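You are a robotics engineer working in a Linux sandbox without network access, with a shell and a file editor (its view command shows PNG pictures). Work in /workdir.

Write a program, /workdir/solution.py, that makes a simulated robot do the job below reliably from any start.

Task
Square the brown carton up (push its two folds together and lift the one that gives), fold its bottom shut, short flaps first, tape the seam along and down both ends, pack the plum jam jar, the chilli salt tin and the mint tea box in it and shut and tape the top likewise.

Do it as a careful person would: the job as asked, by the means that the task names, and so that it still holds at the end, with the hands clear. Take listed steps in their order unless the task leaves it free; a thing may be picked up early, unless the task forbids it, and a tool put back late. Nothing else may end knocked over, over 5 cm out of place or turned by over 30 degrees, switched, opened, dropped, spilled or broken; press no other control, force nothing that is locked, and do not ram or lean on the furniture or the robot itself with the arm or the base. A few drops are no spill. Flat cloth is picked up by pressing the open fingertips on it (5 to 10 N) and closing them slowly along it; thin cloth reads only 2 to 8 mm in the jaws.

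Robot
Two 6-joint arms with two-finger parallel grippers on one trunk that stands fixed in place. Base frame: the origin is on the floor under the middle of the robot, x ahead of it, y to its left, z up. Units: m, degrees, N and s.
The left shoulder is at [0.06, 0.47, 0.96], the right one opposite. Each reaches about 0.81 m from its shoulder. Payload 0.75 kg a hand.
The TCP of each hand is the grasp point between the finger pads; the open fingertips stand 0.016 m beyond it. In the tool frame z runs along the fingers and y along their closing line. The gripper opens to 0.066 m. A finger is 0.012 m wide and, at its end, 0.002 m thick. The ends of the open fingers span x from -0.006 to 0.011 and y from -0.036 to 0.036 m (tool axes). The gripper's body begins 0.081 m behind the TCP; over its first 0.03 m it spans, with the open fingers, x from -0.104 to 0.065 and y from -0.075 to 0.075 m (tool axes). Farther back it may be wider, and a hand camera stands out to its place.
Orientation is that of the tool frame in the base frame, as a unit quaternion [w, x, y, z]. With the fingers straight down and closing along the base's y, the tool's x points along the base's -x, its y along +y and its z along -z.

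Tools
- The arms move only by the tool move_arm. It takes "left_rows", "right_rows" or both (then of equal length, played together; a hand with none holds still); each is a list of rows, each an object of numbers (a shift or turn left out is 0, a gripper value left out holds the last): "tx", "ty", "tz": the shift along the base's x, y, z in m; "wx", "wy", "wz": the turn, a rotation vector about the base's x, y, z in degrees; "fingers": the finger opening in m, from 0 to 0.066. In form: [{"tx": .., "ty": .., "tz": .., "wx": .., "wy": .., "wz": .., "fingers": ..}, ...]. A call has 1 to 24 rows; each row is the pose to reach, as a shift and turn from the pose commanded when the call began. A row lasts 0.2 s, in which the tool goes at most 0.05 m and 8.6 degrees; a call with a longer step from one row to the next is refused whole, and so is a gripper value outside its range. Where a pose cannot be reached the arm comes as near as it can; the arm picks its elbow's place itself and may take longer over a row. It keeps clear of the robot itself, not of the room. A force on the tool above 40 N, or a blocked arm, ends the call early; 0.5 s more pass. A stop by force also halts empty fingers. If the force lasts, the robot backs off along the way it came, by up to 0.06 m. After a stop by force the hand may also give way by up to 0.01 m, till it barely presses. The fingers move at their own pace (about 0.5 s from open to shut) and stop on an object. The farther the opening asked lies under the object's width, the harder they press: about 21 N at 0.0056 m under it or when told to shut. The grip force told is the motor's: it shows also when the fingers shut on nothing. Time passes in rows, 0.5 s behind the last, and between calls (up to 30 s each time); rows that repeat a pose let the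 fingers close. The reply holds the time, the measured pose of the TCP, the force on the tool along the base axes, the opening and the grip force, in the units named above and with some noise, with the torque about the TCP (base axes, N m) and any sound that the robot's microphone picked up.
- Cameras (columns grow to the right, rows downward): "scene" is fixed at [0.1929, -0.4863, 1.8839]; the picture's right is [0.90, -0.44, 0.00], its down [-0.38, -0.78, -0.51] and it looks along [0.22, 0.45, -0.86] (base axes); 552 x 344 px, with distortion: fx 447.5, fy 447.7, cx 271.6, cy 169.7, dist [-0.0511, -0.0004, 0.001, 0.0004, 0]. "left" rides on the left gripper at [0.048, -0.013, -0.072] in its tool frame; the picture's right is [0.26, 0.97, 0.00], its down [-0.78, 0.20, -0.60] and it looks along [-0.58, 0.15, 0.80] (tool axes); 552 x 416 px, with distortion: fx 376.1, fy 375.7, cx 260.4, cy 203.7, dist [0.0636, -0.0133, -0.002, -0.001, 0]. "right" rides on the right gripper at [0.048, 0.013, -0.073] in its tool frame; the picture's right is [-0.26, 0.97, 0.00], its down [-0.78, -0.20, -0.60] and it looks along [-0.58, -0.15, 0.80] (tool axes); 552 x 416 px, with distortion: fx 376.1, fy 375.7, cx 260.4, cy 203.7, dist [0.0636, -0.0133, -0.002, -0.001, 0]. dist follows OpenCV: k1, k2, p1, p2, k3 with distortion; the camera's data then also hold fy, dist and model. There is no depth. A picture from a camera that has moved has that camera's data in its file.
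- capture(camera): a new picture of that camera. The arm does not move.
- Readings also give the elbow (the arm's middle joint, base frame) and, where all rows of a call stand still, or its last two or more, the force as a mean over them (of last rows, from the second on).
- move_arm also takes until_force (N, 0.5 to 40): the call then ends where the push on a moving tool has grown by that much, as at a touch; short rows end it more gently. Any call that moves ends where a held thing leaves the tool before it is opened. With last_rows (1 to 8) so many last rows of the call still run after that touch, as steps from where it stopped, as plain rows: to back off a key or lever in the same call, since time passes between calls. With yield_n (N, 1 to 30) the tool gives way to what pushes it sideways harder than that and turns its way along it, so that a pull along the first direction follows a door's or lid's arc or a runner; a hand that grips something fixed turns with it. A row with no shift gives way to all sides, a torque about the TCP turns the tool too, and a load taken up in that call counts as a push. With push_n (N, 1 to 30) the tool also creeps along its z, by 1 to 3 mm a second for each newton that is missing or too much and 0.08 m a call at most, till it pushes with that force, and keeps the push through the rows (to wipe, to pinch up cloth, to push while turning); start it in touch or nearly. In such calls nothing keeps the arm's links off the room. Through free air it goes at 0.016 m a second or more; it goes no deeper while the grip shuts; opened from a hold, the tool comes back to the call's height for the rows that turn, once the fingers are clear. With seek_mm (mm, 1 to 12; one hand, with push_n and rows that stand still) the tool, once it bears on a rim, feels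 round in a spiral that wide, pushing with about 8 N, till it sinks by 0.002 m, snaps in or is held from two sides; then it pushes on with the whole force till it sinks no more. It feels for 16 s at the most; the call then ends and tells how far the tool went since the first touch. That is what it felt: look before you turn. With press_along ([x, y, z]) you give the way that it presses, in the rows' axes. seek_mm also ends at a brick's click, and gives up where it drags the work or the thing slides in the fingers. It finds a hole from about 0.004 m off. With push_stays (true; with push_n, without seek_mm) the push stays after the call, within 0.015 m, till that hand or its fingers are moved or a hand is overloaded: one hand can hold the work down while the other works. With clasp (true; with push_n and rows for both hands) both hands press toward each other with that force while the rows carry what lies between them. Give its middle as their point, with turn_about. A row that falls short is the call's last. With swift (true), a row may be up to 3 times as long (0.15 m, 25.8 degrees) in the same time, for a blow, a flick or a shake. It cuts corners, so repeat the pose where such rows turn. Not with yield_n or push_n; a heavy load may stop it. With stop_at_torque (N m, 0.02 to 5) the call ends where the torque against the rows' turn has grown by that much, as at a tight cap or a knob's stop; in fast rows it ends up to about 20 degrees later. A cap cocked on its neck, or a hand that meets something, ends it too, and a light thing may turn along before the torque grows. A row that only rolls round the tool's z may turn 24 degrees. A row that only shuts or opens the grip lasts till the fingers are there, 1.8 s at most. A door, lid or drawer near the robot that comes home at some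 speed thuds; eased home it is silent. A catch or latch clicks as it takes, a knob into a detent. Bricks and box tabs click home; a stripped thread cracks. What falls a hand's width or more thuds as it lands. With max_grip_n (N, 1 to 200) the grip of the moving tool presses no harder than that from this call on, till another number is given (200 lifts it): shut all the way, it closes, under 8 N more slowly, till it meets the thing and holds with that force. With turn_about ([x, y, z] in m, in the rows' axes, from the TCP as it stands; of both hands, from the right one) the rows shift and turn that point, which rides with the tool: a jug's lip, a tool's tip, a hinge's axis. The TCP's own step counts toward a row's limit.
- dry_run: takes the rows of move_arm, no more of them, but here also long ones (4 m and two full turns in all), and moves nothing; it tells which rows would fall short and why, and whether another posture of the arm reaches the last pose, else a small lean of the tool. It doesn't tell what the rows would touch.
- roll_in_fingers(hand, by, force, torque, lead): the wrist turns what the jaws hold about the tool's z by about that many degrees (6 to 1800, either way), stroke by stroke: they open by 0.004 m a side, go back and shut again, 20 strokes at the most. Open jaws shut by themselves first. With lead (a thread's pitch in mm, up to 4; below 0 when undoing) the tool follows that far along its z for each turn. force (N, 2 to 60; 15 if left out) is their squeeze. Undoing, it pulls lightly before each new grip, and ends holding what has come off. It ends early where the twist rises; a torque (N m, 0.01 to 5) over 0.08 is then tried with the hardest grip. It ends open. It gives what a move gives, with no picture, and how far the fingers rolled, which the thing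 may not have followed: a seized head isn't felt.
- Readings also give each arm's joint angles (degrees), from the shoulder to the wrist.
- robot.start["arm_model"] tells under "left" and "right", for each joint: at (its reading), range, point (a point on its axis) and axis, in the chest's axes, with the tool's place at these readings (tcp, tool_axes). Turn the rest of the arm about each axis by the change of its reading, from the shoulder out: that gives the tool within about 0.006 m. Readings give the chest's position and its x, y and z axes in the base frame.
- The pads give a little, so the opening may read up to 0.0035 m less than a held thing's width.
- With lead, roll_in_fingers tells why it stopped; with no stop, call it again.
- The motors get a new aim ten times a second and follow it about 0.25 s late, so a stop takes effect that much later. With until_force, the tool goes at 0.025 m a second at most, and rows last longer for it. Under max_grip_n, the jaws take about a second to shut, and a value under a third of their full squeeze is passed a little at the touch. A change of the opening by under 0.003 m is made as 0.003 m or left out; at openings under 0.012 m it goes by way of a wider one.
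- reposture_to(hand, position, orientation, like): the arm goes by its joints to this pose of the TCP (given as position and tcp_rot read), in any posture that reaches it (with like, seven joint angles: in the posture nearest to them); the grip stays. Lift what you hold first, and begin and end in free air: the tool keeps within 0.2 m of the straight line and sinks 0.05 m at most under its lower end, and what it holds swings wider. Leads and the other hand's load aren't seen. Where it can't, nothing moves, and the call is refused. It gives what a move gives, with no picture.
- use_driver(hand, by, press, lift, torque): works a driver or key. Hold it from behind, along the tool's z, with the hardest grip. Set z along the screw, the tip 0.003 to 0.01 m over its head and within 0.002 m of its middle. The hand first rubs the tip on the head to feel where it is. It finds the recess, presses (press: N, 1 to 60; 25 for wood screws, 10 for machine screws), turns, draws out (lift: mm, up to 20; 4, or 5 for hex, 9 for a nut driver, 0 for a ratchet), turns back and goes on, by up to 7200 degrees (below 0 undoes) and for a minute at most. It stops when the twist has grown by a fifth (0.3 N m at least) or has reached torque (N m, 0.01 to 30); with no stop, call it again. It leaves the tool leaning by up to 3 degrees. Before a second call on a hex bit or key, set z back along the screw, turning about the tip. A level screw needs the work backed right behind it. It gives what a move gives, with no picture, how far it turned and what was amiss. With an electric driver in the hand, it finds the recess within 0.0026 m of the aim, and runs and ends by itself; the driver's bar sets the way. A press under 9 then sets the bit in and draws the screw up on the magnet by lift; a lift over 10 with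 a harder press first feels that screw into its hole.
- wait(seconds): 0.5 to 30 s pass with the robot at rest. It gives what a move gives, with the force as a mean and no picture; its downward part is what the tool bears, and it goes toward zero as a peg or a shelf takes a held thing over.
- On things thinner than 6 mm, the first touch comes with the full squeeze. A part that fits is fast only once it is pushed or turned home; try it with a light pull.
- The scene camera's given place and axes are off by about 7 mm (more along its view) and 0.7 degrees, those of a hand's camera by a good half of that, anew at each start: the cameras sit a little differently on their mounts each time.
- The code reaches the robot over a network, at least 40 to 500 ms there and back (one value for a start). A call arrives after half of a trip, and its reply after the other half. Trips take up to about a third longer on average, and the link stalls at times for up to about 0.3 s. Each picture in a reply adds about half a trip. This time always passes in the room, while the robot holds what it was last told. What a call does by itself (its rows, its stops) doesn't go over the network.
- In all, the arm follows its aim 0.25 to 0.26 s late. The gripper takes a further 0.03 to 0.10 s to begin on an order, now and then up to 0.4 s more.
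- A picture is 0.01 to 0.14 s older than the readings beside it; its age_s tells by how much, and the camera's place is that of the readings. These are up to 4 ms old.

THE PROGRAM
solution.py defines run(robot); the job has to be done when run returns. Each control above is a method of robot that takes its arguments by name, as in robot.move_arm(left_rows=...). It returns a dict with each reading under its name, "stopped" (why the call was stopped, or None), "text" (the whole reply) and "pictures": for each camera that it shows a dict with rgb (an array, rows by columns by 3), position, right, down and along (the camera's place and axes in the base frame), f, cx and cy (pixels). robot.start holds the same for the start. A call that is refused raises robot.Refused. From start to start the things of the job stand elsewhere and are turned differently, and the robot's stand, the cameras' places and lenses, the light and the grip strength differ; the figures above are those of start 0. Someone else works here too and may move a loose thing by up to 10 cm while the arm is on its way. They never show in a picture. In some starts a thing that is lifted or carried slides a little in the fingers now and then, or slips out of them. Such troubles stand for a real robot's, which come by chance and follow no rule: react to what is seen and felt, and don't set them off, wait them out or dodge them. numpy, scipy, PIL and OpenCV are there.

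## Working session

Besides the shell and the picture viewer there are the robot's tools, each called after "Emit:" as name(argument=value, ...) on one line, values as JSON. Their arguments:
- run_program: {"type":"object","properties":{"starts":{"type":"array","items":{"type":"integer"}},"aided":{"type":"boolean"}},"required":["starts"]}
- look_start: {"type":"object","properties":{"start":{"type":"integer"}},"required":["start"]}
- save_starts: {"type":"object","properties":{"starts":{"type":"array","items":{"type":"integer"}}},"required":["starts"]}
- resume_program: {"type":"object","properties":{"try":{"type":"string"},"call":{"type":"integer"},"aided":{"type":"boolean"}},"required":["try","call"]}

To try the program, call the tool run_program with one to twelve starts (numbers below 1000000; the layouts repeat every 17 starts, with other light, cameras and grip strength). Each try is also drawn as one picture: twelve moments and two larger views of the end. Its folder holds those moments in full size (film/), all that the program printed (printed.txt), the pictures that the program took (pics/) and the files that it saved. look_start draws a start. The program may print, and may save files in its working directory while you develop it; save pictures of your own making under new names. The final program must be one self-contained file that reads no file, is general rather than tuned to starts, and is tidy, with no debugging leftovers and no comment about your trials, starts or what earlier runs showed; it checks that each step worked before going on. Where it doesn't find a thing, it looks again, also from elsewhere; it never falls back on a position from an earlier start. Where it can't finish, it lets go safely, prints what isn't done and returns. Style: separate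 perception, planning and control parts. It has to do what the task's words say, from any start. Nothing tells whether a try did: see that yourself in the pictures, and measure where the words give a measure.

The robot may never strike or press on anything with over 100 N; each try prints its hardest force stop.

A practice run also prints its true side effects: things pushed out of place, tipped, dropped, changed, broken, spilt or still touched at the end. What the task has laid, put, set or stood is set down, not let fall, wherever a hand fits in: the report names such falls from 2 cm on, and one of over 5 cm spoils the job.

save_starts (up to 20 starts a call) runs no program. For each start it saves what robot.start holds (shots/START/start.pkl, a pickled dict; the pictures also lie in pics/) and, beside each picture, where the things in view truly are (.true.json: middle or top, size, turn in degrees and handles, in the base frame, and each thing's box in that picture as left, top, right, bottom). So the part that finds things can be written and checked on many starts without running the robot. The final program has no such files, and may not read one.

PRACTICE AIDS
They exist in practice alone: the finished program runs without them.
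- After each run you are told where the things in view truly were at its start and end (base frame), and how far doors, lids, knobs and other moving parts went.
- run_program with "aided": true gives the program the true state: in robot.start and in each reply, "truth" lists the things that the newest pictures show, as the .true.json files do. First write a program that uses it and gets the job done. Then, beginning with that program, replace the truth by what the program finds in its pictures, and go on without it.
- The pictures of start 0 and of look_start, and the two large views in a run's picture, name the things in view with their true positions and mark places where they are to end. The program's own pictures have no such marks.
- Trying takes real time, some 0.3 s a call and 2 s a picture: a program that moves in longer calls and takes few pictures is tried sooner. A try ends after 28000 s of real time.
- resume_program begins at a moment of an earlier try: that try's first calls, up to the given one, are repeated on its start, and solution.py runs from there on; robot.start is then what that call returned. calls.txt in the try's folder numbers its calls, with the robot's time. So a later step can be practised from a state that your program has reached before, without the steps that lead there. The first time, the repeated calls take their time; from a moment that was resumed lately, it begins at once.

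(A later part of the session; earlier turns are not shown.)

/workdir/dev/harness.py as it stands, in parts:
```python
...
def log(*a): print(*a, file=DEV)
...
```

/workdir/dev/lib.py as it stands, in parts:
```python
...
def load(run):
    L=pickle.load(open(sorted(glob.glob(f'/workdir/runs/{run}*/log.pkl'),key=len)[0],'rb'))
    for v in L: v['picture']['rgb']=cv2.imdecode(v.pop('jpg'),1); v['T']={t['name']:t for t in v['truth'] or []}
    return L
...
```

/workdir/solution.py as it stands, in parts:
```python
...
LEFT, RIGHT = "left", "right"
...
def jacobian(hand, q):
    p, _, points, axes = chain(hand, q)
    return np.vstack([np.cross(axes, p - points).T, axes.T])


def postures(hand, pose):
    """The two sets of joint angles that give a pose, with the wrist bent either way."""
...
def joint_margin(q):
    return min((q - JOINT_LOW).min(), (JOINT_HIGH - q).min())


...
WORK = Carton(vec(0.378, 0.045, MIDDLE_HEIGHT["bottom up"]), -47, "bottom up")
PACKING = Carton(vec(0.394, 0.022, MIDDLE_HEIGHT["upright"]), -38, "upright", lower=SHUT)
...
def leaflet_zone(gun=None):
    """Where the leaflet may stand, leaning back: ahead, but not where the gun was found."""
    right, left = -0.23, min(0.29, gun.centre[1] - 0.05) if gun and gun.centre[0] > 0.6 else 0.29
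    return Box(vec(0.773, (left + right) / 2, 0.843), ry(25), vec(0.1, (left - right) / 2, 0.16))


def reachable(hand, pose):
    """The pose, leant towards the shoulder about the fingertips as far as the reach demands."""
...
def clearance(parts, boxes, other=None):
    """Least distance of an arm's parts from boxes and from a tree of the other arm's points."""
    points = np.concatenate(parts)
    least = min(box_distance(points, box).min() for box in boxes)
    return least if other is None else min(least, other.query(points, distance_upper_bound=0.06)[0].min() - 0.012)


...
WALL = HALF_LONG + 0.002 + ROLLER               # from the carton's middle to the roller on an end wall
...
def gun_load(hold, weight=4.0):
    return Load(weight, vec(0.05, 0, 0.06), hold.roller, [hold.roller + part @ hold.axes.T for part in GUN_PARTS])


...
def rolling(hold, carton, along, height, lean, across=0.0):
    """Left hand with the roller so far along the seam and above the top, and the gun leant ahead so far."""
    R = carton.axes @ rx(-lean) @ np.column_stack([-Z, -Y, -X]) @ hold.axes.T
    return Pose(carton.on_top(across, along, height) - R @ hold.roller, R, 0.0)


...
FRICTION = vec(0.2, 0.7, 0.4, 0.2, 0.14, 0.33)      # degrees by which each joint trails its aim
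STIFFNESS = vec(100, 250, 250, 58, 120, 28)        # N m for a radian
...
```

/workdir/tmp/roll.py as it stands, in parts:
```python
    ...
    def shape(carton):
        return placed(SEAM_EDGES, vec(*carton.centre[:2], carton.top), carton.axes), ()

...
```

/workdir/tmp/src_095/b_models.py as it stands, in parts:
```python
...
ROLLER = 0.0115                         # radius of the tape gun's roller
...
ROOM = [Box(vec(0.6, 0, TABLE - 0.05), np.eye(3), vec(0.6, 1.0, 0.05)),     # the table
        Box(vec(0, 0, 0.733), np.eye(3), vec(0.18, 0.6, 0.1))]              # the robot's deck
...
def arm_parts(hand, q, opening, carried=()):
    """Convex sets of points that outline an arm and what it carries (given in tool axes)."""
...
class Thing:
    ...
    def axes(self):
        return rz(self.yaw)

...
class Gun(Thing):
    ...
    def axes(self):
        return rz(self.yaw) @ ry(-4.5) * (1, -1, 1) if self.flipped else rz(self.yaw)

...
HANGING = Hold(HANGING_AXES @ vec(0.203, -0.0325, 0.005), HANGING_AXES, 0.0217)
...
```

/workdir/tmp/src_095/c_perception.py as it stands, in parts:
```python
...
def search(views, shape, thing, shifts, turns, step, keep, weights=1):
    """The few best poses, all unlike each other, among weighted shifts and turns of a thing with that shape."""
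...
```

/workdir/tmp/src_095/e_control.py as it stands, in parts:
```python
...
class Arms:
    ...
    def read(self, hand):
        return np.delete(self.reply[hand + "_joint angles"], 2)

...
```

```bash
cd /workdir; cat dev/far2.py | head -40; grep -n "def find_bare" -A42 src/c_perception2.py
```

```text
import re,sys,glob
import numpy as np
R=[]
for f in sorted(sum([glob.glob(f'/workdir/runs/{p}*/dev.txt') for p in sys.argv[1:]],[])):
    L=open(f).read().split('\n')
    for i,l in enumerate(L):
        if l.startswith('>') and l.split(' pic')[0].endswith('tape_far_end'):
            def g(x):
                m=re.search(r'w([\d.]+) roller \[(\S+) (\S+) (\S+)\] TRUE \[(\S+) (\S+) (\S+)\]',x)
                return [float(v) for v in m.groups()]+['rip' in x]
            try:
                P=[g(x) for x in L[i-12:i] if ' lay roll ' in x][-2:]; G=[g(x) for x in L[i+1:i+9] if ' roll ' in x][:4]
            except Exception: continue
            if abs(G[0][4])>15 or G[0][5]<50: continue
            R.append((f.split('/')[-2][:3]+'_'+f.split('start')[-1][:3]+('T' if 'close_top' in l else 'B'),P[0],P[1],*G))
R.sort(key=lambda r:r[3][5])
for r in R[::2]: print(r[0],*[f'| w{x[0]} m {x[2]:.0f} {x[3]:.0f} t {x[5]:.0f} {x[6]:.0f} {"R" if x[7] else "-"}' for x in r[1:]])
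A=np.array([[r[3][2],r[3][3],r[3][0],1] for r in R]); y=np.array([r[3][5] for r in R])
for cols in ([3],[0,3],[0,1,3],[0,2,3],[0,1,2,3]):
    c=np.linalg.lstsq(A[:,cols],y,rcond=None)[0]; print(cols,c.round(2),np.std(y-A[:,cols]@c).round(2))
243:def find_bare(views, carton):
244-    """How many spots in each part of the tape's path have the colour of the card beside it, in all views of them."""
245-    wall, depths = HALF_LONG + BOARD / 2, (0.018, 0.03, 0.042)
246-    parts = {"near end": [(-wall, -depth) for depth in depths], "far end": [(wall, -depth) for depth in depths],
247-             "near half": [(-along, 0) for along in np.arange(0.01, 0.1, 0.02)],
248-             "far half": [(along, 0) for along in np.arange(0.01, 0.1, 0.02)]}
249-    body = Box(carton.centre, carton.axes, vec(HALF_SHORT, HALF_LONG, LONG_CREASE))
250-
251-    def unlike(view, points):
252-        colours = sample(view.log, view.camera.project(points)).reshape(2, 2, 2, 3).mean(2)
253-        change = colours[:, 0] - colours[:, 1]
254-        return (np.linalg.norm(np.diff(change), axis=1) + 0.2 * np.abs(change.mean(1))).min()
255-
256-    def bare(spot):
257-        points = np.array([carton.on_top(side * across, *spot) for side in (-1, 1) for across in (0.008, 0.014, 0.036, 0.042)])
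258-        return max((unlike(view, points) for view in views if view.sees(points, [body]).all()), default=1) < 0.032
259-
260-    return {part: sum(map(bare, spots)) for part, spots in parts.items()}
261-
262-
263-class Eyes:
264-    """Takes pictures and knows the errors of the cameras."""
265-
266-    def __init__(self, robot, arms):
267-        self.robot, self.arms = robot, arms
268-        self.fixed = [SCENE]            # the fixed cameras with a useful view of the table
269-        self.errors = {name: np.zeros(len(spread)) for name, spread in ERROR_SPREAD.items()}
270-
271-    def view(self, name, hiding=SIDE):
272-        picture = self.robot.capture(camera=name)["pictures"][name]
273-        parts = [part for hand in hiding for part in self.arms.parts(hand)]
274-        return View(name, picture, None if name == SCENE else self.arms.read(name), self.errors[name], parts)
275-
276-    def views(self, hands):
277-        return [self.view(name) for name in (*self.fixed, *hands)]
```

```bash
cd /workdir; cat > tmp/v1.py <<'EOF'
exec(open('dev/lib.py').read())
import re
ims=[]
for run,k in (('095_start281',0),('095_start283',0),('095_start265',1),('095_start286',0)):
    L=open(f'runs/{run}/dev.txt').read().split('\n')
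    idx=[i for i,l in enumerate(L) if 'find_bare' in l][k]
    p=[l for l in L[:idx] if 'pics' in l and '= carton' in l][-1]
    n=int(re.search(r'pics (\d+)',p).group(1))
    lg=pickle.load(open(f'runs/{run}/log.pkl','rb'))
    v=[x for x in lg[n:n+7] if x['camera']=='left'][-1]
    im=cv2.imdecode(v['jpg'],1)[::-1,::-1,::-1]
    ims.append(im[60:380,80:480])
cv2.imwrite('tmp/m.png',np.vstack([np.hstack(ims[:2]),np.hstack(ims[2:])]))
EOF
python tmp/v1.py
```

```text
(no output)
```

View /workdir/tmp/m.png

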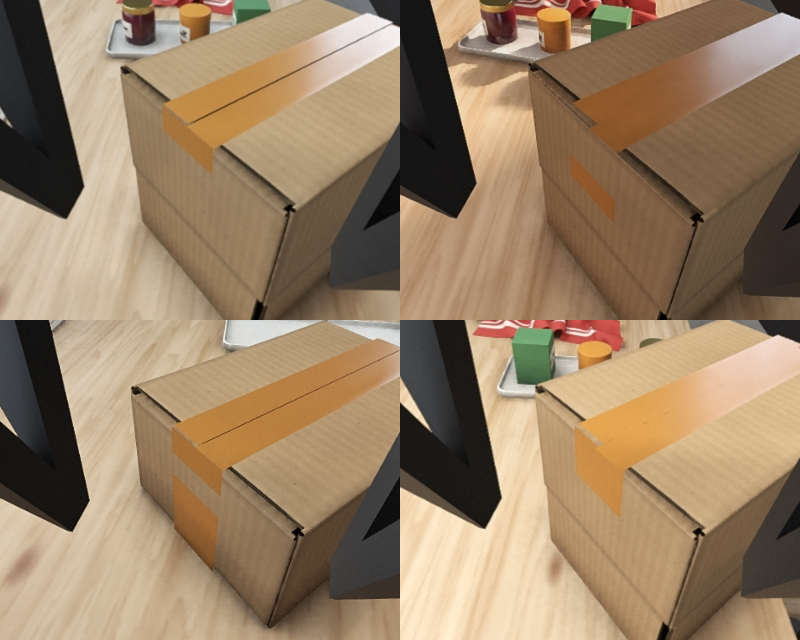

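```bash
cd /workdir; grep -n "def tape_far_end" -A18 tmp/src_089/f_job.py; cat > dev/wall.py <<'EOF'
import re,sys,glob
for f in sorted(sum([glob.glob(f'/workdir/runs/{p}*/dev.txt') for p in sys.argv[1:]],[])):
    L=open(f).read().split('\n')
    for i,l in enumerate(L):
        if l.startswith('>') and l.split(' pic')[0].endswith('tape_far_end/lay'):
            def g(x):
                m=re.search(r'lack\[(\S+) (\S+) (\S+)\] w([\d.]+) roller \[(\S+) (\S+) (\S+)\] TRUE \[(\S+) (\S+) (\S+)\] lean (\S+) tilt (\S+) t6 (\S+)',x)
                v=m.groups(); return f'w{v[3]} l{v[1]:>2} m{v[5]:>3} {v[6]:>3} T{v[7]:>3}{v[8]:>4}{v[9]:>4} {v[10]} {"R" if "rip" in x else "-"}{"S" if "snap" in x else "-"}'
            try: G=[g(x) for x in L[i-1:i+3] if ' roll ' in x]
            except Exception: continue
            b=next((re.search(r"'far end': (\d)",x).group(1) for x in L[i:] if 'find_bare' in x),'?')
            print(f.split('/')[-2][:3]+'_'+f.split('start')[-1][:3]+('T' if 'close_top' in l else 'B'),b,' | '.join(G))
EOF
python dev/wall.py 089 090 095
```

```text
547:    def tape_far_end(self):
548-        """Rolls round the far edge and down the wall, then tips the blade onto the tape."""
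549-        self.roll([(0.102, ROLLER, 35)], 0, 10)
550-        self.roll([(0.112, ROLLER, 42)], 0, 5)
551-        self.roll([(0.122, 0.006, 50), (0.126, -0.007, 58)], 0, 1.3)
552-        self.roll([(WALL, -0.008, 60)], -8.5, 0)
553-        pried = float(np.clip(WALL - self.roller()[1], 0, 0.016))       # the wall turns the gun in the fingers
554-
555-        def height(wanted, lean):
556-            return wanted + 1.7 * pried * sind(lean)
557-
558-        self.lay("far end", None, [(WALL, min(height(-0.024, 60), -0.008), 60), (WALL, height(-0.057, 60), 60)], -8.5, 0)
559-        self.arms.heard = ""
560-        for lean in (48, 41, 35, 29, 23):
561-            self.roll([(WALL - pried, height(-0.054, lean), lean)], -4.2, 0.5, turn=3)
562-            if "snap" in self.arms.heard:
563-                break
564-        self.roll([(0.15, -0.04, 35)], speed=0.008)
565-        self.roll([(0.165, 0.04, 30)], speed=0.015)
089_173B 0 w22.1 l 4 m114  -6 T  6 120 -15 59 R- | w22.1 l 5 m113 -10 T  8 122 -22 58 R- | w22.2 l 5 m112 -46 T  9 121 -58 58 R-
089_173T ? w22.1 l 4 m115  -5 T  1 120 -13 59 R- | w22.1 l 4 m113  -9 T  1 120 -18 59 -- | w22.2 l 4 m113 -42 T  1 120 -51 59 R-
089_176B 0 w22.5 l 5 m112  -5 T  5 121 -17 57 R- | w22.3 l 6 m110  -7 T  3 119 -18 57 -- | w22.5 l 7 m111 -36 T  8 120 -49 57 R-
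089_176T 0 w22.5 l 5 m112  -2 T  9 119 -13 57 R- | w22.5 l 6 m111  -4 T 13 120 -16 57 -- | w22.5 l 5 m110 -38 T 11 119 -51 57 RS
089_184B 0 w22.0 l 4 m114  -5 T  5 120  -9 59 R- | w21.9 l 4 m114  -8 T  4 120 -14 59 -- | w22.0 l 5 m113 -41 T  6 121 -48 58 R-
089_184T 0 w22.0 l 2 m115  -6 T 10 120 -12 58 R- | w22.2 l 3 m114 -11 T 11 121 -21 57 -- | w22.2 l 3 m114 -44 T 10 121 -53 57 RS
089_201B 0 w22.1 l 4 m113   0 T  5 120  -9 58 R- | w22.1 l 4 m112 -10 T  5 121 -20 58 -- | w22.1 l 5 m112 -39 T  5 121 -49 57 R-
089_201T 0 w22.1 l 3 m115  -3 T  8 121 -12 57 R- | w22.4 l 4 m113 -10 T 11 122 -21 57 R- | w22.4 l 4 m114 -43 T 11 123 -54 57 RS
089_260B 0 w23.8 l10 m108  -3 T -1 122 -25 54 R- | w23.4 l10 m108  -4 T -1 122 -25 54 -- | w23.4 l10 m108 -32 T -4 122 -54 54 --
089_260T 0 w23.4 l 9 m108  -4 T -5 120 -25 55 -- | w23.4 l 9 m108  -4 T -5 120 -25 55 R- | w23.4 l 9 m107 -33 T -6 119 -53 55 RS
089_261B 0 w22.3 l 3 m115  -3 T  0 120 -10 59 R- | w22.3 l 3 m114 -14 T  3 122 -24 58 R- | w22.5 l 4 m112 -44 T -2 120 -54 58 R-
089_261T 0 w21.8 l 2 m117  -4 T  3 120 -10 59 R- | w22.1 l 2 m116 -15 T  4 120 -21 59 R- | w22.1 l 4 m114 -47 T  4 121 -54 58 RS
089_262B 0 w22.7 l 8 m110  -3 T  7 120 -16 57 -- | w22.7 l 8 m110  -4 T  6 121 -17 56 R- | w22.7 l 8 m109 -34 T  9 121 -49 56 R-
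089_262T 0 w23.0 l 9 m109  -2 T  5 120 -18 56 R- | w23.0 l 9 m108  -3 T  3 122 -20 55 -- | w23.0 l 9 m108 -33 T  3 121 -49 55 R-
089_263B 0 w22.1 l 2 m115  -3 T -4 120 -12 57 R- | w22.2 l 3 m114  -6 T -1 122 -17 57 -- | w22.3 l 5 m112 -44 T  4 122 -58 56 R-
089_263T 0 w22.2 l 4 m114  -5 T  2 120 -14 58 R- | w22.2 l 5 m113  -6 T  3 121 -18 57 -- | w22.3 l 6 m112 -40 T  4 120 -51 57 RS
089_264B 0 w22.2 l 3 m114  -6 T  3 120 -15 57 R- | w22.2 l 3 m114 -11 T  3 120 -21 57 R- | w22.2 l 4 m113 -40 T  3 121 -51 57 R-
089_264T 0 w22.2 l 3 m116  -5 T  2 120 -12 57 R- | w22.2 l 3 m116 -12 T  6 120 -21 57 R- | w22.2 l 3 m114 -44 T  5 120 -55 57 RS
089_265B 0 w22.9 l 9 m109  -2 T  4 120 -16 56 -- | w22.8 l 9 m108  -3 T  3 121 -18 55 -- | w22.9 l10 m107 -28 T  3 120 -42 55 --
089_266B ? w22.0 l 3 m115  -6 T -1 121 -15 57 R- | w22.0 l 3 m115 -10 T -0 121 -20 57 -- | w22.0 l 4 m115 -42 T -1 121 -52 57 R-
089_267B 0 w23.0 l 8 m108  -6 T -9 121 -20 57 -- | w23.0 l 9 m106  -4 T -9 120 -20 57 -- | w23.0 l10 m106 -32 T -6 121 -50 56 --
089_267T 1 w23.0 l 7 m110  -3 T  2 122 -19 56 -- | w23.0 l 7 m109  -3 T  3 122 -20 56 -- | w23.0 l 7 m109 -34 T  5 122 -53 56 --
089_267T 1 w21.8 l17 m 97   3 T-58 104   5 63 -- | w21.8 l17 m 97   3 T-58 104   5 63 -- | w21.8 l17 m 97 -13 T-77 106  -7 65 --
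089_267T 1 w22.1 l12 m106  -2 T-49 116  -5 60 -- | w22.1 l12 m106  -2 T-49 118  -7 60 -- | w22.3 l12 m104 -27 T-53 118 -33 59 --
090_270B 0 w22.0 l 4 m113  -1 T -0 120  -9 58 -- | w22.0 l 5 m113 -42 T  0 121 -52 58 R-
090_271B 0 w22.7 l 5 m111   3 T -0 120 -13 57 R- | w22.7 l 7 m110 -36 T  2 120 -54 56 R-
090_272B 0 w22.1 l 4 m114   1 T  2 121  -7 58 -- | w22.1 l 5 m114 -42 T  3 121 -50 58 R-
090_273B 0 w22.4 l 5 m112   0 T -1 120 -12 57 -- | w22.4 l 6 m111 -43 T  0 121 -57 56 R-
090_274B 0 w22.7 l 5 m111   4 T 18 121 -16 55 -- | w22.7 l 6 m111 -37 T 11 120 -57 55 R-
090_275B 0 w22.3 l 5 m112   2 T -1 121  -9 58 -- | w22.3 l 6 m112 -46 T  2 121 -57 58 R-
090_276B 0 w22.4 l 6 m111   4 T  7 120  -7 57 -- | w22.4 l 6 m111 -37 T  7 120 -48 57 R-
090_277B 0 w23.4 l10 m105   3 T -5 120 -17 55 -- | w23.4 l12 m105 -36 T -8 121 -57 55 --
090_278B 0 w22.6 l 7 m111   3 T  4 122 -12 56 -- | w22.6 l 8 m109 -37 T  3 121 -54 56 R-
090_279B 0 w22.2 l 5 m113   2 T -0 120  -7 58 -- | w22.4 l 6 m112 -44 T  3 120 -53 58 R-
095_173B 0 w22.6 l 3 m113   3 T 12 122 -17 55 R- | w22.6 l 5 m112 -43 T 16 120 -61 57 R-
095_173T 0 w22.2 l 4 m114  -2 T  2 120 -13 58 -- | w22.2 l 4 m113 -43 T  3 122 -55 57 RS
095_265B 0 w23.2 l10 m107   9 T  7 122 -10 55 R- | w23.1 l11 m107 -30 T 10 119 -46 56 R-
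095_265T 1 w23.2 l 9 m107   7 T -1 121 -10 55 R- | w23.2 l10 m107 -35 T -2 121 -53 55 --
095_265T 0 w23.3 l 8 m107   5 T 11 121 -14 55 -- | w23.3 l10 m107 -36 T 10 120 -55 55 --
095_266B 0 w22.3 l 4 m114  -1 T  5 123 -14 56 -- | w22.3 l 5 m112 -43 T  9 122 -58 56 R-
095_266T 0 w22.0 l 3 m115  -4 T  1 121 -13 57 -- | w22.0 l 4 m113 -44 T  1 121 -55 57 RS
095_267B 0 w23.1 l10 m105   8 T -3 119 -10 57 -- | w23.1 l11 m107 -37 T  0 121 -57 55 --
095_267T 0 w23.0 l 7 m109   0 T  2 120 -17 57 -- | w23.0 l 9 m108 -41 T  4 120 -58 56 --
095_277B 0 w23.1 l12 m104  10 T-17 122 -12 55 R- | w23.1 l12 m105 -36 T-17 122 -58 55 R-
095_280B 0 w22.7 l 7 m110   8 T  6 122  -6 55 R- | w22.7 l 8 m109 -37 T  7 121 -49 56 R-
095_280T 0 w22.7 l 8 m110   2 T  7 120 -10 56 R- | w22.7 l 8 m109 -37 T  7 119 -49 56 R-
095_281B 2 w22.9 l 7 m110  11 T  6 122  -6 55 R- | w22.9 l 8 m109 -37 T  6 121 -52 55 --
095_281B 0 w23.2 l 6 m111   6 T  4 122 -12 55 R- | w23.2 l 6 m111 -36 T  4 120 -53 55 R-
095_281T 2 w23.2 l 7 m109   2 T  1 120 -15 55 -- | w23.2 l 9 m109 -40 T  1 120 -56 55 RS
095_281T 0 w23.2 l 8 m108   4 T  1 121 -14 55 R- | w23.2 l10 m107 -37 T  1 121 -54 55 RS
095_282B 0 w22.6 l 6 m110   1 T  1 120 -14 56 -- | w22.6 l 8 m111 -41 T  2 121 -55 55 --
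095_282T 0 w22.4 l 4 m114  -4 T  6 120 -14 57 -- | w22.4 l 7 m112 -44 T  7 121 -56 56 RS
095_283B 2 w23.0 l 7 m109   0 T -3 122 -18 55 -- | w23.0 l 9 m108 -43 T -1 119 -60 56 RS
095_283B 0 w23.4 l 7 m110   9 T -2 119 -10 55 R- | w23.4 l 7 m110 -35 T -1 121 -56 54 R-
095_284B 0 w23.8 l13 m103  15 T -8 122 -10 54 -- | w23.9 l12 m103 -27 T -9 122 -53 54 --
095_284T 0 w23.6 l10 m106   8 T -1 121 -13 55 R- | w23.6 l11 m106 -31 T -1 121 -51 55 --
095_285B 0 w23.2 l 9 m108   6 T  4 120 -10 56 -- | w23.2 l 9 m108 -37 T  5 121 -54 55 R-
095_285T 0 w23.2 l 6 m110   4 T -0 120 -10 56 -- | w23.2 l 7 m110 -36 T  3 121 -52 56 RS
095_286B 0 w22.8 l 7 m111   1 T  2 121 -14 56 -- | w22.8 l 8 m110 -40 T  4 120 -55 56 R-
095_286T 0 w22.7 l 6 m110   1 T  8 120 -13 56 -- | w22.7 l 7 m110 -37 T  8 119 -51 56 RS
```

```bash
cd /workdir; dev/mk.sh final; cat > tmp/k.py <<'EOF'
exec(open('solution.py').read())
for c in (WORK, PACKING):
  for name,st,d in (('far',(WALL,-0.01,60),Y),('far',(WALL,-0.04,60),Y),('far66',(WALL,-0.04,66),Y),('far70',(WALL,-0.04,70),Y),('near',(-WALL,-0.03,0),Y),('top',(0,ROLLER,10),Z),('top',(0.1,ROLLER,35),Z)):
    p=rolling(HANGING,c,*st)
    try: q=postures(LEFT,reachable(LEFT,p))[0]
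    except Exception as e: print(name,e); continue
    J=jacobian(LEFT,q); r=p.R@HANGING.roller; n=c.axes@d
    t=J.T@np.r_[n,np.cross(r,n)]
    print(c.attitude,name,st[1],'mm/N %.2f'%(1000*(t*t/STIFFNESS).sum()),'fric N %.1f'%((np.abs(t)*np.radians(FRICTION)).sum()/(t*t/STIFFNESS).sum()),'margin %.0f'%joint_margin(q),q.round(0),'clear %.3f'%clearance(arm_parts(LEFT,q,0.02,gun_load(HANGING).parts),ROOM+[leaflet_zone()]), 'tcp',p.p.round(3))
EOF
python tmp/k.py; grep -n "GUN_\|HANGING" src/b_models.py | cut -c1-220
```

```text
bottom up far -0.01 mm/N 3.75 fric N 1.3 margin 29 [  6.  41.  55.  67.  86. -25.] clear 0.071 tcp [0.586 0.232 1.034]
bottom up far -0.04 mm/N 3.76 fric N 1.4 margin 27 [  6.  43.  59.  68.  84. -30.] clear 0.050 tcp [0.586 0.232 1.004]
bottom up far66 -0.04 mm/N 3.52 fric N 1.4 margin 22 [  4.  48.  55.  72.  87. -28.] clear 0.035 tcp [0.595 0.241 0.987]
bottom up far70 -0.04 mm/N 3.38 fric N 1.4 margin 19 [  3.  51.  53.  74.  89. -27.] clear 0.035 tcp [0.601 0.246 0.974]
bottom up near -0.03 mm/N 5.63 fric N 1.0 margin 50 [ 74.  20.  66. -20.  60.  32.] clear 0.082 tcp [ 0.27  -0.063  1.088]
bottom up top 0.0115 mm/N 1.96 fric N 5.0 margin 60 [51. 10. 73.  6. 58.  6.] clear 0.116 tcp [0.384 0.044 1.132]
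bottom up top 0.0115 mm/N 2.27 fric N 4.1 margin 49 [ 18.  21.  65.  46.  73. -22.] clear 0.111 tcp [0.52  0.171 1.111]
upright far -0.01 mm/N 3.86 fric N 1.4 margin 34 [  5.  36.  79.  73.  71. -40.] clear 0.069 tcp [0.57  0.24  0.961]
upright far -0.04 mm/N 3.86 fric N 1.4 margin 31 [  5.  39.  81.  74.  70. -45.] clear 0.047 tcp [0.57  0.24  0.931]
upright far66 -0.04 mm/N 3.65 fric N 1.5 margin 26 [  4.  44.  77.  78.  75. -44.] clear 0.047 tcp [0.578 0.25  0.913]
upright far70 -0.04 mm/N 3.52 fric N 1.5 margin 22 [  2.  48.  75.  80.  77. -44.] clear 0.048 tcp [0.583 0.255 0.901]
upright near -0.03 mm/N 5.66 fric N 1.2 margin 37 [ 74.  33.  58. -26.  58.  44.] clear 0.060 tcp [ 0.304 -0.102  1.014]
upright top 0.0115 mm/N 2.10 fric N 4.8 margin 55 [54. 15. 80. -3. 46. 21.] clear 0.100 tcp [0.4   0.021 1.058]
upright top 0.0115 mm/N 2.33 fric N 4.1 margin 53 [ 21.  17.  85.  50.  54. -27.] clear 0.098 tcp [0.515 0.168 1.037]
17:GUN_HEIGHT = 0.769                      # middle plane of the gun as it lies on the table
49:GUN_ROLL, GUN_MIDDLE = vec(-0.105, 0.06, 0), vec(-0.14, 0.05, 0)
50:GUN_BOXES = [Box(GUN_ROLL, np.eye(3), vec(0.048, 0.048, 0.029)),
53:GUN_PLATE = ((-0.045, 0.0065), (-0.18, 0.0185), (-0.18, 0.0735), (-0.073, 0.0735), (0.004, 0.005))
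54:GUN_PARTS = [box_outline(box.centre - box.half, box.centre + box.half, 0.014) for box in GUN_BOXES]
105:        return self.point(*GUN_MIDDLE)
108:        return Gun(vec(*self.centre[:2], GUN_HEIGHT + 0.008 * flipped), self.yaw, flipped)
111:        return [Box(self.point(*box.centre), self.axes, box.half) for box in GUN_BOXES]
117:HANGING_AXES = (ry(-51) @ DOWN @ rz(180)).T
118:HANGING = Hold(HANGING_AXES @ vec(0.203, -0.0325, 0.005), HANGING_AXES, 0.0217)
```

```bash
cd /workdir; sed -n 44,125p src/b_models.py; grep -n "def find_gun" -B32 -A22 src/c_perception2.py | head -90; grep -n "TROUBLE put_gun" -B3 -A14 runs/095_start283/dev.txt | cut -c1-200; python - <<'EOF'
import pickle,cv2,numpy as np
lg=pickle.load(open('runs/095_start283/log.pkl','rb'))
print(len(lg), lg[0].keys())
EOF
```

```text
    ((-0.065, -0.020, -0.110), (0.045, 0.020, -0.090)),     # bracket
    ((-0.030, -0.032, -0.215), (0.030, 0.032, -0.100)))]    # wrist
LINK = box_outline(vec(-0.03, -0.035, 0), vec(0.03, 0.035, 0.3), 0.03)

# The gun's axes: origin in the roller, x from the handle to the roller, y towards the roll.
GUN_ROLL, GUN_MIDDLE = vec(-0.105, 0.06, 0), vec(-0.14, 0.05, 0)
GUN_BOXES = [Box(GUN_ROLL, np.eye(3), vec(0.048, 0.048, 0.029)),
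             Box(vec(-0.23, 0.0335, 0), np.eye(3), vec(0.065, 0.012, 0.017)),
             Box(vec(-0.025, 0.008, 0), np.eye(3), vec(0.036, 0.018, 0.029))]
GUN_PLATE = ((-0.045, 0.0065), (-0.18, 0.0185), (-0.18, 0.0735), (-0.073, 0.0735), (0.004, 0.005))
GUN_PARTS = [box_outline(box.centre - box.half, box.centre + box.half, 0.014) for box in GUN_BOXES]


def arm_parts(hand, q, opening, carried=()):
    """Convex sets of points that outline an arm and what it carries (given in tool axes)."""
    p, R, joints, axes = chain(hand, q)
    finger = FINGER + opening / 2 * Y
    parts = [p + part @ R.T for part in (finger, finger * (1, -1, 1), *HAND_PARTS, *carried)]
    for start, end in ((joints[2], joints[3]), (joints[1], joints[2])):
        parts.append(start + LINK @ frame(end - start, np.cross(axes[1], end - start)).T)
    return parts


@dataclass(frozen=True)
class Thing:
    """Something that lies on the table, with its place and turn."""
    centre: np.ndarray
    yaw: float

    @property
    def axes(self):
        return rz(self.yaw)

    @property
    def middle(self):
        return self.centre

    def point(self, *local):
        return self.centre + self.axes @ vec(*local)


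@dataclass(frozen=True)
class Flat(Thing):
    """The flat carton, from the middle of its outline at table height: x along the tube, folds at y = +-0.18."""
    attitude = "flat"

    def boxes(self):
        return [Box(self.point(0, 0, 0.006), self.axes, vec(0.1235, 0.18, 0.006))]


@dataclass(frozen=True)
class Gun(Thing):
    """The tape gun on the table, from its roller. Upside down it is taken as its mirror image, with its handle low."""
    flipped: bool = False

    @property
    def axes(self):
        return rz(self.yaw) @ ry(-4.5) * (1, -1, 1) if self.flipped else rz(self.yaw)

    @property
    def middle(self):
        return self.point(*GUN_MIDDLE)

    def on_side(self, flipped):
        return Gun(vec(*self.centre[:2], GUN_HEIGHT + 0.008 * flipped), self.yaw, flipped)

    def boxes(self):
        return [Box(self.point(*box.centre), self.axes, box.half) for box in GUN_BOXES]


# How the gun hangs in the left hand once it has swung down in the fingers: its roller and its axes, in tool axes,
# and the fingers' opening.
Hold = namedtuple("Hold", "roller axes width")
HANGING_AXES = (ry(-51) @ DOWN @ rz(180)).T
HANGING = Hold(HANGING_AXES @ vec(0.203, -0.0325, 0.005), HANGING_AXES, 0.0217)


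@dataclass(frozen=True)
class Standing(Thing):
    """One of the things to pack, from the middle of its top."""
    item: Item = None
    warmth: float = 0.0                 # how much redder than blue its top has looked
87-def search_near(views, shape, thing, radius, turn, keep):
88-    """The few likeliest poses within that many metres and degrees of where a thing was."""
89-    step = float(np.clip(radius / 8, 0.004, 0.008))
90-    return search(views, shape, thing, shifts_within(radius, step), np.linspace(-turn, turn, 2 * round(turn / 4) + 1), step, keep)
91-
92-
93-def track(find, views, guesses):
94-    """A thing near one of its likely places; or, if the views speak clearly more for that, farther off."""
95-    def likeliest(fits):
96-        return max(enumerate(fits), key=lambda pair: pair[1][1] + 0.05 * (pair[0] == 0))[1]
97-
98-    if not views:
99-        return guesses[0], 0.0
100-    near = likeliest(find(views, guess, NEARBY) for guess in guesses)
101-    if near[1] > CERTAIN:
102-        return near
103-    far = likeliest(find(views, guess, ANYWHERE) for guess in guesses)
104-    return likeliest([near, far, find(views, far[0], NEARBY)])
105-
106-
107-def likeness(views, tint, spots, places):
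108-    """How well the views show a tint at all of some spots round each of many places, from 0 to 1."""
109-    total, count = 0, 1e-3
110-    for view in views:
111-        points = places[:, None] + spots
112-        red, green = np.moveaxis(view.tints(points) - tint, -1, 0)
113-        seen = view.sees(points.reshape(-1, 3)).reshape(red.shape)
114-        total += (seen * np.exp(-((red - 0.3 * green) / (0.11 + 0.8 * tint[0] ** 2)) ** 2 - (green / 0.4) ** 2)).sum(1)
115-        count += seen.sum(1)
116-    return total / np.maximum(count, len(spots) / 2)
117-
118-
119:def find_gun(views, gun, radius, turn):
120-    """The tape gun, by its red parts and its edges, within that many metres and degrees of where it was."""
121-    def redness(gun, shifts):
122-        spots = GUN_RED_SPOTS[in_sight(GUN_RED_SPOTS, gun.flipped)]
123-        return likeness(views, GUN_RED, spots @ gun.axes.T, gun.centre + shifts) ** 2
124-
125-    step = float(np.clip(radius / 8, 0.004, 0.008))
126-    shifts, turns = shifts_within(radius, step), np.arange(-turn, turn + 1, 4.0)
127-    guesses = search(views, gun_shape, gun, shifts, turns, step, 3,
128-                     np.array([redness(nudged(gun, (0, 0, angle)), shifts) for angle in turns]))
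129-    fits = [fit_pose(views, gun_shape, guess, (14, 10, 6, 4)) for guess in guesses]
130-    return best_fit((found, min(share, redness(found, np.zeros((1, 3)))[0] * 2)) for found, share in fits)
131-
132-
133-def find_standing(views, thing, radius, others):
134-    """A thing to pack, by its rim and the tints of its kind: within so many metres of where it was, and not another."""
135-    def alike(places):
136-        tinted = [likeness(views, item.tint, LID_SPOTS, places) for item in ITEMS if item.square == thing.item.square]
137-        free = [np.linalg.norm((places - other.centre)[:, :2], axis=1) > 0.035 for other in others]
138-        return np.minimum(np.max(tinted, 0) + 0.08, 1) * np.all(free, 0)
139-
140-    def fitted(guess):
141-        found, share = fit_pose(views, top_shape, guess, (14, 10, 6, 4))
359-> 344 t=634 close_bottom/close/put_gun pic 106
360-   345 put_gun travel n21 L lack[-1 0 1] F[6 -1 -3] w22   
361-   346 put_gun travel n14 L lack[0 0 0] F[-0 0 -1] w0   !thud stopped in row 8 (left hand): the held thing left the tool; the commanded pose is now the measured one
362:TROUBLE put_gun a move was cut short: stopped in row 8 (left hand): the held thing left the tool; the commanded pose is now the measured one
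363-> 346 t=642 let_go pic 106
364-> 346 t=642 let_go/note_losses pic 106
365-   347 let_go shift n6 L lack[3 -0 8] F[-1 1 -2] w0 R lack[-5 -8 -39] F[0 0 -1] w0   
366-   348 let_go shift n1 R lack[-6 -9 -39] F[-0 0 -1] w0   
367-> 350 t=650 recover_gun pic 106
368-   352 locate step_aside n1 L lack[1 1 -0] F[2 0 2] w0  | [390 48 864] -47.0 bot 2 [93 ? 90 ?] 
369-   353 locate travel n5 L lack[-2 0 1] F[0 0 1] w66  | [390 48 864] -47.0 bot 2 [93 93 90 90] 
370-   356 locate travel n8 L lack[-0 1 -0] F[2 -1 0] w66   
371-   359 locate travel n11 L lack[0 -1 1] F[-2 -2 -1] w66   
372-   362 locate travel n9 L lack[0 2 -0] F[1 -2 0] w66  | [390 48 864] -47.3 bot 2 [93 93 90 90] 
373-  = tape gun pics 106.. shares [0.17, 0.34, 0.32, 0.16, 0.3, 0.32, 0.21, 0.34, 0.33, 0.17, 0.33, 0.31, 0.25, 0.33, 0.3] NOT FOUND
374-TROUBLE recover_gun the tape gun is not to be seen
375-> 364 t=683 let_go pic 115
376-> 364 t=683 let_go/note_losses pic 115
374 dict_keys(['camera', 'picture', 'jpg', 'reply', 'truth', 'where', 'state'])
```

```bash
cd /workdir; python - <<'EOF'
import pickle,cv2,numpy as np
lg=pickle.load(open('runs/095_start283/log.pkl','rb'))
ims=[]
for i in (106,108,110,112):
    v=lg[i]; im=cv2.imdecode(v['jpg'],1)[:,:,::-1]
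    if v['camera']!='scene': im=im[::-1,::-1]
    im=cv2.copyMakeBorder(np.ascontiguousarray(im),0,416-im.shape[0],0,0,0); ims.append(im)
print([ {k:x for k,x in t.items() if k in('centre','yaw','tilt','axis','size','foot_top_z')} for n,t in lg[108]['truth'].items() if 'gun' in n] if isinstance(lg[108]['truth'],dict) else [t for t in lg[108]['truth'] if 'gun' in t['name']])
cv2.imwrite('tmp/m.png',np.vstack([np.hstack(ims[:2]),np.hstack(ims[2:])]))
EOF
grep -n "^def gun_shape" -B22 -A32 src/c_perception*.py | cut -d- -f2- | cut -c1-170; grep -n "GUN_RED\|def in_sight" -A1 src/*.py | cut -c1-200 | head -20
```

```text
[{'name': 'red tape gun', 'centre': [0.338, 0.383, 0.785], 'size': [0.307, 0.125, 0.058], 'yaw': 11.0, 'tilt': 90, 'foot_top_z': [0.658, 0.911], 'handles': [[0.249, 0.365, 0.756]]}]
6-
7-
8-def gun_edges(flipped):
9-    """Rims of the roll, its core and the roller, and the edges of the handle; upside down, those of the side plate."""
10-    rim = GUN_ROLL + 0.024 * Z
11-    segments = (circle_segments(rim, 0.0535, STEP, 20) + circle_segments(rim, 0.0363, DARK_LINE, 20)
12-                + circle_segments(0.024 * Z, 0.0125, STEP, 6))
13-    segments += [((-0.288, y, z), (-0.172, y, z), STEP) for y in (0.023, 0.044) for z in (0.0155, -0.0155)]
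14-    segments += [((x, 0.026, 0.014), (x, 0.041, 0.014), STEP) for x in (-0.294, -0.167)]
15-    edges = line_edges(segments, BOLD)
16-    if not flipped:
17-        return edges
18-    plate = line_edges([((*a, 0.029), (*b, 0.029), STEP) for a, b in zip(GUN_PLATE, GUN_PLATE[1:])], BOLD)
19-    return joined(picked(edges, in_sight(edges.points, True)), plate)
20-
21-
22-GUN_EDGES = {flipped: gun_edges(flipped) for flipped in (False, True)}
23-GUN_RED = (0.65, -0.13)
24-GUN_RED_SPOTS = np.array([vec(x, 0.0335, 0.015) for x in np.linspace(-0.28, -0.18, 6)]
25-                         + [GUN_ROLL + rz(turn) @ vec(0.024, 0, 0.024) for turn in range(0, 360, 60)])
26-
27-
src/c_perception2.py:28:def gun_shape(gun):
29-    handle = gun.boxes()[1]
30-    return placed(GUN_EDGES[gun.flipped], gun.centre, gun.axes), [handle._replace(half=handle.half - 0.002)]
31-
32-
33-LID_SPOTS = np.array([rz(turn) @ X * 0.018 for turn in range(0, 360, 30)])
34-
35-
36-def top_shape(thing):
37-    """Rim of the top of a thing to pack."""
38-    half = thing.item.half
39-    sides = [(rz(turn) @ vec(half, -half, 0), rz(turn) @ vec(half, half, 0), STEP) for turn in range(0, 360, 90)]
40-    rim = line_edges(sides if thing.item.square else circle_segments(0 * Z, half, STEP), BOLD)
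41-    return placed(rim, thing.centre, thing.axes), ()
42-
43-
44-def panel_edges(faces, ticks):
45-    """Sides and end of a panel whose half sizes are one, on some of its faces."""
46-    def spread(count):
47-        return (np.arange(count) + 0.5) * 2 / count - 1
48-
49-    rows = [(vec(side, up, face), Y, STEP, FAINT) for face in faces for side in (-1, 1) for up in spread(6)]
50-    rows += [(vec(along, 1, face), X, STEP, FAINT) for face in faces for along in spread(ticks)]
51-    return Edges(*map(np.array, zip(*rows)))
52-
53-
54-WALL_EDGES, FLAP_EDGES = panel_edges((-1,), 12), panel_edges((-1, 1), 12)
55-
56-
57-def panel_shape(box, edges):
58-    return placed(edges._replace(points=edges.points * box.half), box.centre, box.axes)
59-
60-
src/c_perception2.py:3:def in_sight(points, flipped):
src/c_perception2.py-4-    """Which points on the gun its side plate leaves to be seen from above."""
--
src/c_perception2.py:23:GUN_RED = (0.65, -0.13)
src/c_perception2.py:24:GUN_RED_SPOTS = np.array([vec(x, 0.0335, 0.015) for x in np.linspace(-0.28, -0.18, 6)]
src/c_perception2.py-25-                         + [GUN_ROLL + rz(turn) @ vec(0.024, 0, 0.024) for turn in range(0, 360, 60)])
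--
src/c_perception2.py:122:        spots = GUN_RED_SPOTS[in_sight(GUN_RED_SPOTS, gun.flipped)]
src/c_perception2.py:123:        return likeness(views, GUN_RED, spots @ gun.axes.T, gun.centre + shifts) ** 2
src/c_perception2.py-124-
```

View /workdir/tmp/m.png

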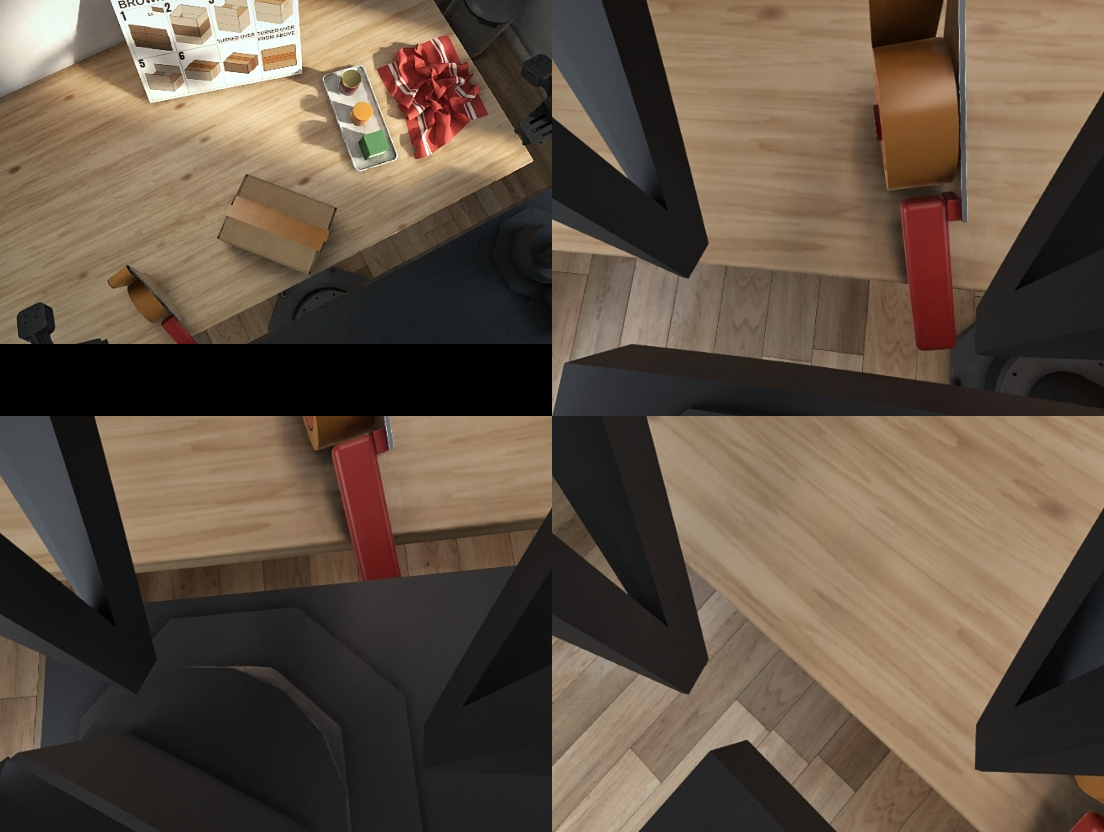

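```bash
cd /workdir; cat > dev/drops.py <<'EOF'
import pickle,glob,sys,numpy as np
for f in sorted(sum([glob.glob(f'/workdir/runs/{p}*/log.pkl') for p in sys.argv[1:]],[])):
    d=f[:-7]
    try: txt=open(d+'dev.txt').read()
    except: continue
    if 'left the tool' not in txt and 'recover' not in txt: continue
    lg=pickle.load(open(f,'rb')); last=None; out=[]
    for i,v in enumerate(lg):
        T=v['truth']; T=T if isinstance(T,dict) else {t['name']:t for t in T or []}
        g=T.get('red tape gun')
        if g and 'recover_gun' in str(v['where']):
            key=(round(g['centre'][0],2),round(g['centre'][1],2),g['tilt']//30)
            if key!=last: out.append(f"{i}:{np.round(g['centre'],3).tolist()} y{g['yaw']:.0f} t{g['tilt']} h{g['handles'][0][2]}")
            last=key
    print(d.split('/')[-2],*out[:4],sep=' | ')
EOF
python dev/drops.py 08 09; grep -h -B1 "^TROUBLE.*left the tool" runs/089*/dev.txt runs/090*/dev.txt runs/095*/dev.txt | grep -v "^--\|^TROUBLE" | cut -c1-60
```

```text
082_start8
083_start13 | 172:[0.483, 0.343, 0.769] y30 t0 h0.769 | 175:[0.376, 0.499, 0.827] y101 t90 h0.908 | 182:[0.398, 0.386, 0.789] y101 t90 h0.772
083_start8 | 174:[0.381, 0.43, 0.769] y7 t0 h0.769 | 177:[0.428, 0.383, 0.769] y-22 t0 h0.769
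084_start174 | 130:[0.472, 0.299, 0.769] y-1 t0 h0.769
084_start186
089_start173 | 128:[0.49, 0.198, 0.769] y8 t0 h0.769 | 131:[0.406, 0.425, 0.768] y-29 t174 h0.761 | 132:[0.405, 0.426, 0.767] y-29 t176 h0.761 | 136:[0.414, 0.437, 0.767] y-33 t176 h0.761
089_start261 | 72:[0.428, 0.398, 0.769] y26 t0 h0.769
089_start266 | 68:[0.332, 0.429, 0.767] y70 t175 h0.761 | 73:[0.322, 0.429, 0.767] y69 t174 h0.761 | 80:[0.412, 0.458, 0.789] y-84 t90 h0.772
090_start270 | 74:[0.403, 0.35, 0.769] y23 t0 h0.769 | 101:[0.33, 0.193, 0.767] y17 t176 h0.76 | 113:[0.328, 0.199, 0.767] y17 t176 h0.76 | 137:[0.327, 0.209, 0.767] y18 t175 h0.76
090_start271 | 85:[0.445, 0.312, 0.767] y-21 t176 h0.761 | 91:[0.388, 0.463, 0.769] y28 t0 h0.769 | 104:[0.53, 0.134, 0.769] y-17 t0 h0.769 | 120:[0.571, 0.43, 0.769] y-3 t0 h0.769
090_start272 | 77:[0.36, 0.288, 0.767] y27 t174 h0.758 | 91:[0.404, 0.472, 0.769] y29 t0 h0.769
090_start273 | 84:[0.584, 0.054, 0.789] y102 t90 h0.772
090_start274 | 85:[0.551, 0.031, 0.769] y44 t0 h0.769
090_start275 | 85:[0.484, 0.165, 0.767] y86 t176 h0.761 | 103:[0.412, 0.468, 0.769] y27 t0 h0.769 | 122:[0.434, 0.182, 0.769] y29 t0 h0.769 | 154:[0.419, 0.447, 0.769] y7 t0 h0.769
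090_start276 | 25:[0.496, 0.328, 0.769] y-8 t0 h0.769 | 90:[0.437, 0.119, 0.823] y48 t90 h0.892
090_start277 | 81:[0.599, 0.056, 0.769] y88 t0 h0.769
090_start278 | 85:[0.582, 0.0, 0.769] y82 t0 h0.769
090_start279 | 85:[0.467, 0.158, 0.767] y95 t176 h0.761 | 105:[0.418, 0.466, 0.769] y27 t0 h0.769
091_start279 | 0:[0.467, 0.158, 0.767] y95 t176 h0.761 | 6:[0.471, 0.397, 0.767] y98 t176 h0.761 | 8:[0.47, 0.391, 0.767] y98 t176 h0.761 | 14:[0.402, 0.464, 0.769] y28 t0 h0.769
092_start277 | 2:[0.599, 0.056, 0.769] y88 t0 h0.769 | 4:[0.504, 0.421, 0.769] y117 t0 h0.769
095_start173 | 68:[0.382, 0.33, 0.769] y-9 t0 h0.769 | 72:[0.441, 0.432, 0.769] y9 t0 h0.769 | 134:[0.41, 0.287, 0.769] y59 t0 h0.769 | 138:[0.474, 0.407, 0.769] y70 t0 h0.769
095_start265 | 23:[0.372, 0.39, 0.769] y15 t0 h0.769
095_start283 | 106:[0.338, 0.383, 0.785] y11 t90 h0.756
095_start284 | 66:[0.574, 0.425, 0.769] y-21 t0 h0.769
   451 put_gun travel n21 L lack[0 0 0] F[0 -1 2] w0   !stop
   237 put_gun move n2 L lack[0 0 0] F[-1 -0 0] w0   !stoppe
   210 put_gun travel n21 L lack[0 0 0] F[-1 0 0] w0   !thud
   201 aim_roller travel n21 L lack[0 0 0] w0.0 roller [-124
   357 relay_gun shift n20 L lack[0 0 0] F[0 -0 -2] w0  | [2
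   387 relay_gun shift n20 L lack[0 0 0] F[0 -0 -2] w6  | [2
   416 relay_gun shift n20 L lack[0 0 0] F[-1 1 -3] w0  | [2
   444 relay_gun shift n20 L lack[0 0 0] F[-2 0 -3] w6  | [2
   410 relay_gun move n21 L lack[0 0 0] F[-0 -0 -0] w0   !st
   55 take_gun shift n17 L lack[0 0 0] F[0 0 -2] w5   !stopp
   208 put_gun travel n14 L lack[0 0 0] F[0 1 -0] w0   !stop
   450 put_gun travel n21 L lack[0 0 0] F[-0 0 -0] w0   !sto
   451 let_go shift n6 L lack[0 0 0] F[0 -1 -3] w0 R lack[0 
   56 put_gun move n2 L lack[0 0 0] F[0 0 1] w0   !stopped i
   346 put_gun travel n14 L lack[0 0 0] F[-0 0 -1] w0   !thu
   173 take_gun shift n17 L lack[0 0 0] F[2 -0 1] w0  | [382
```

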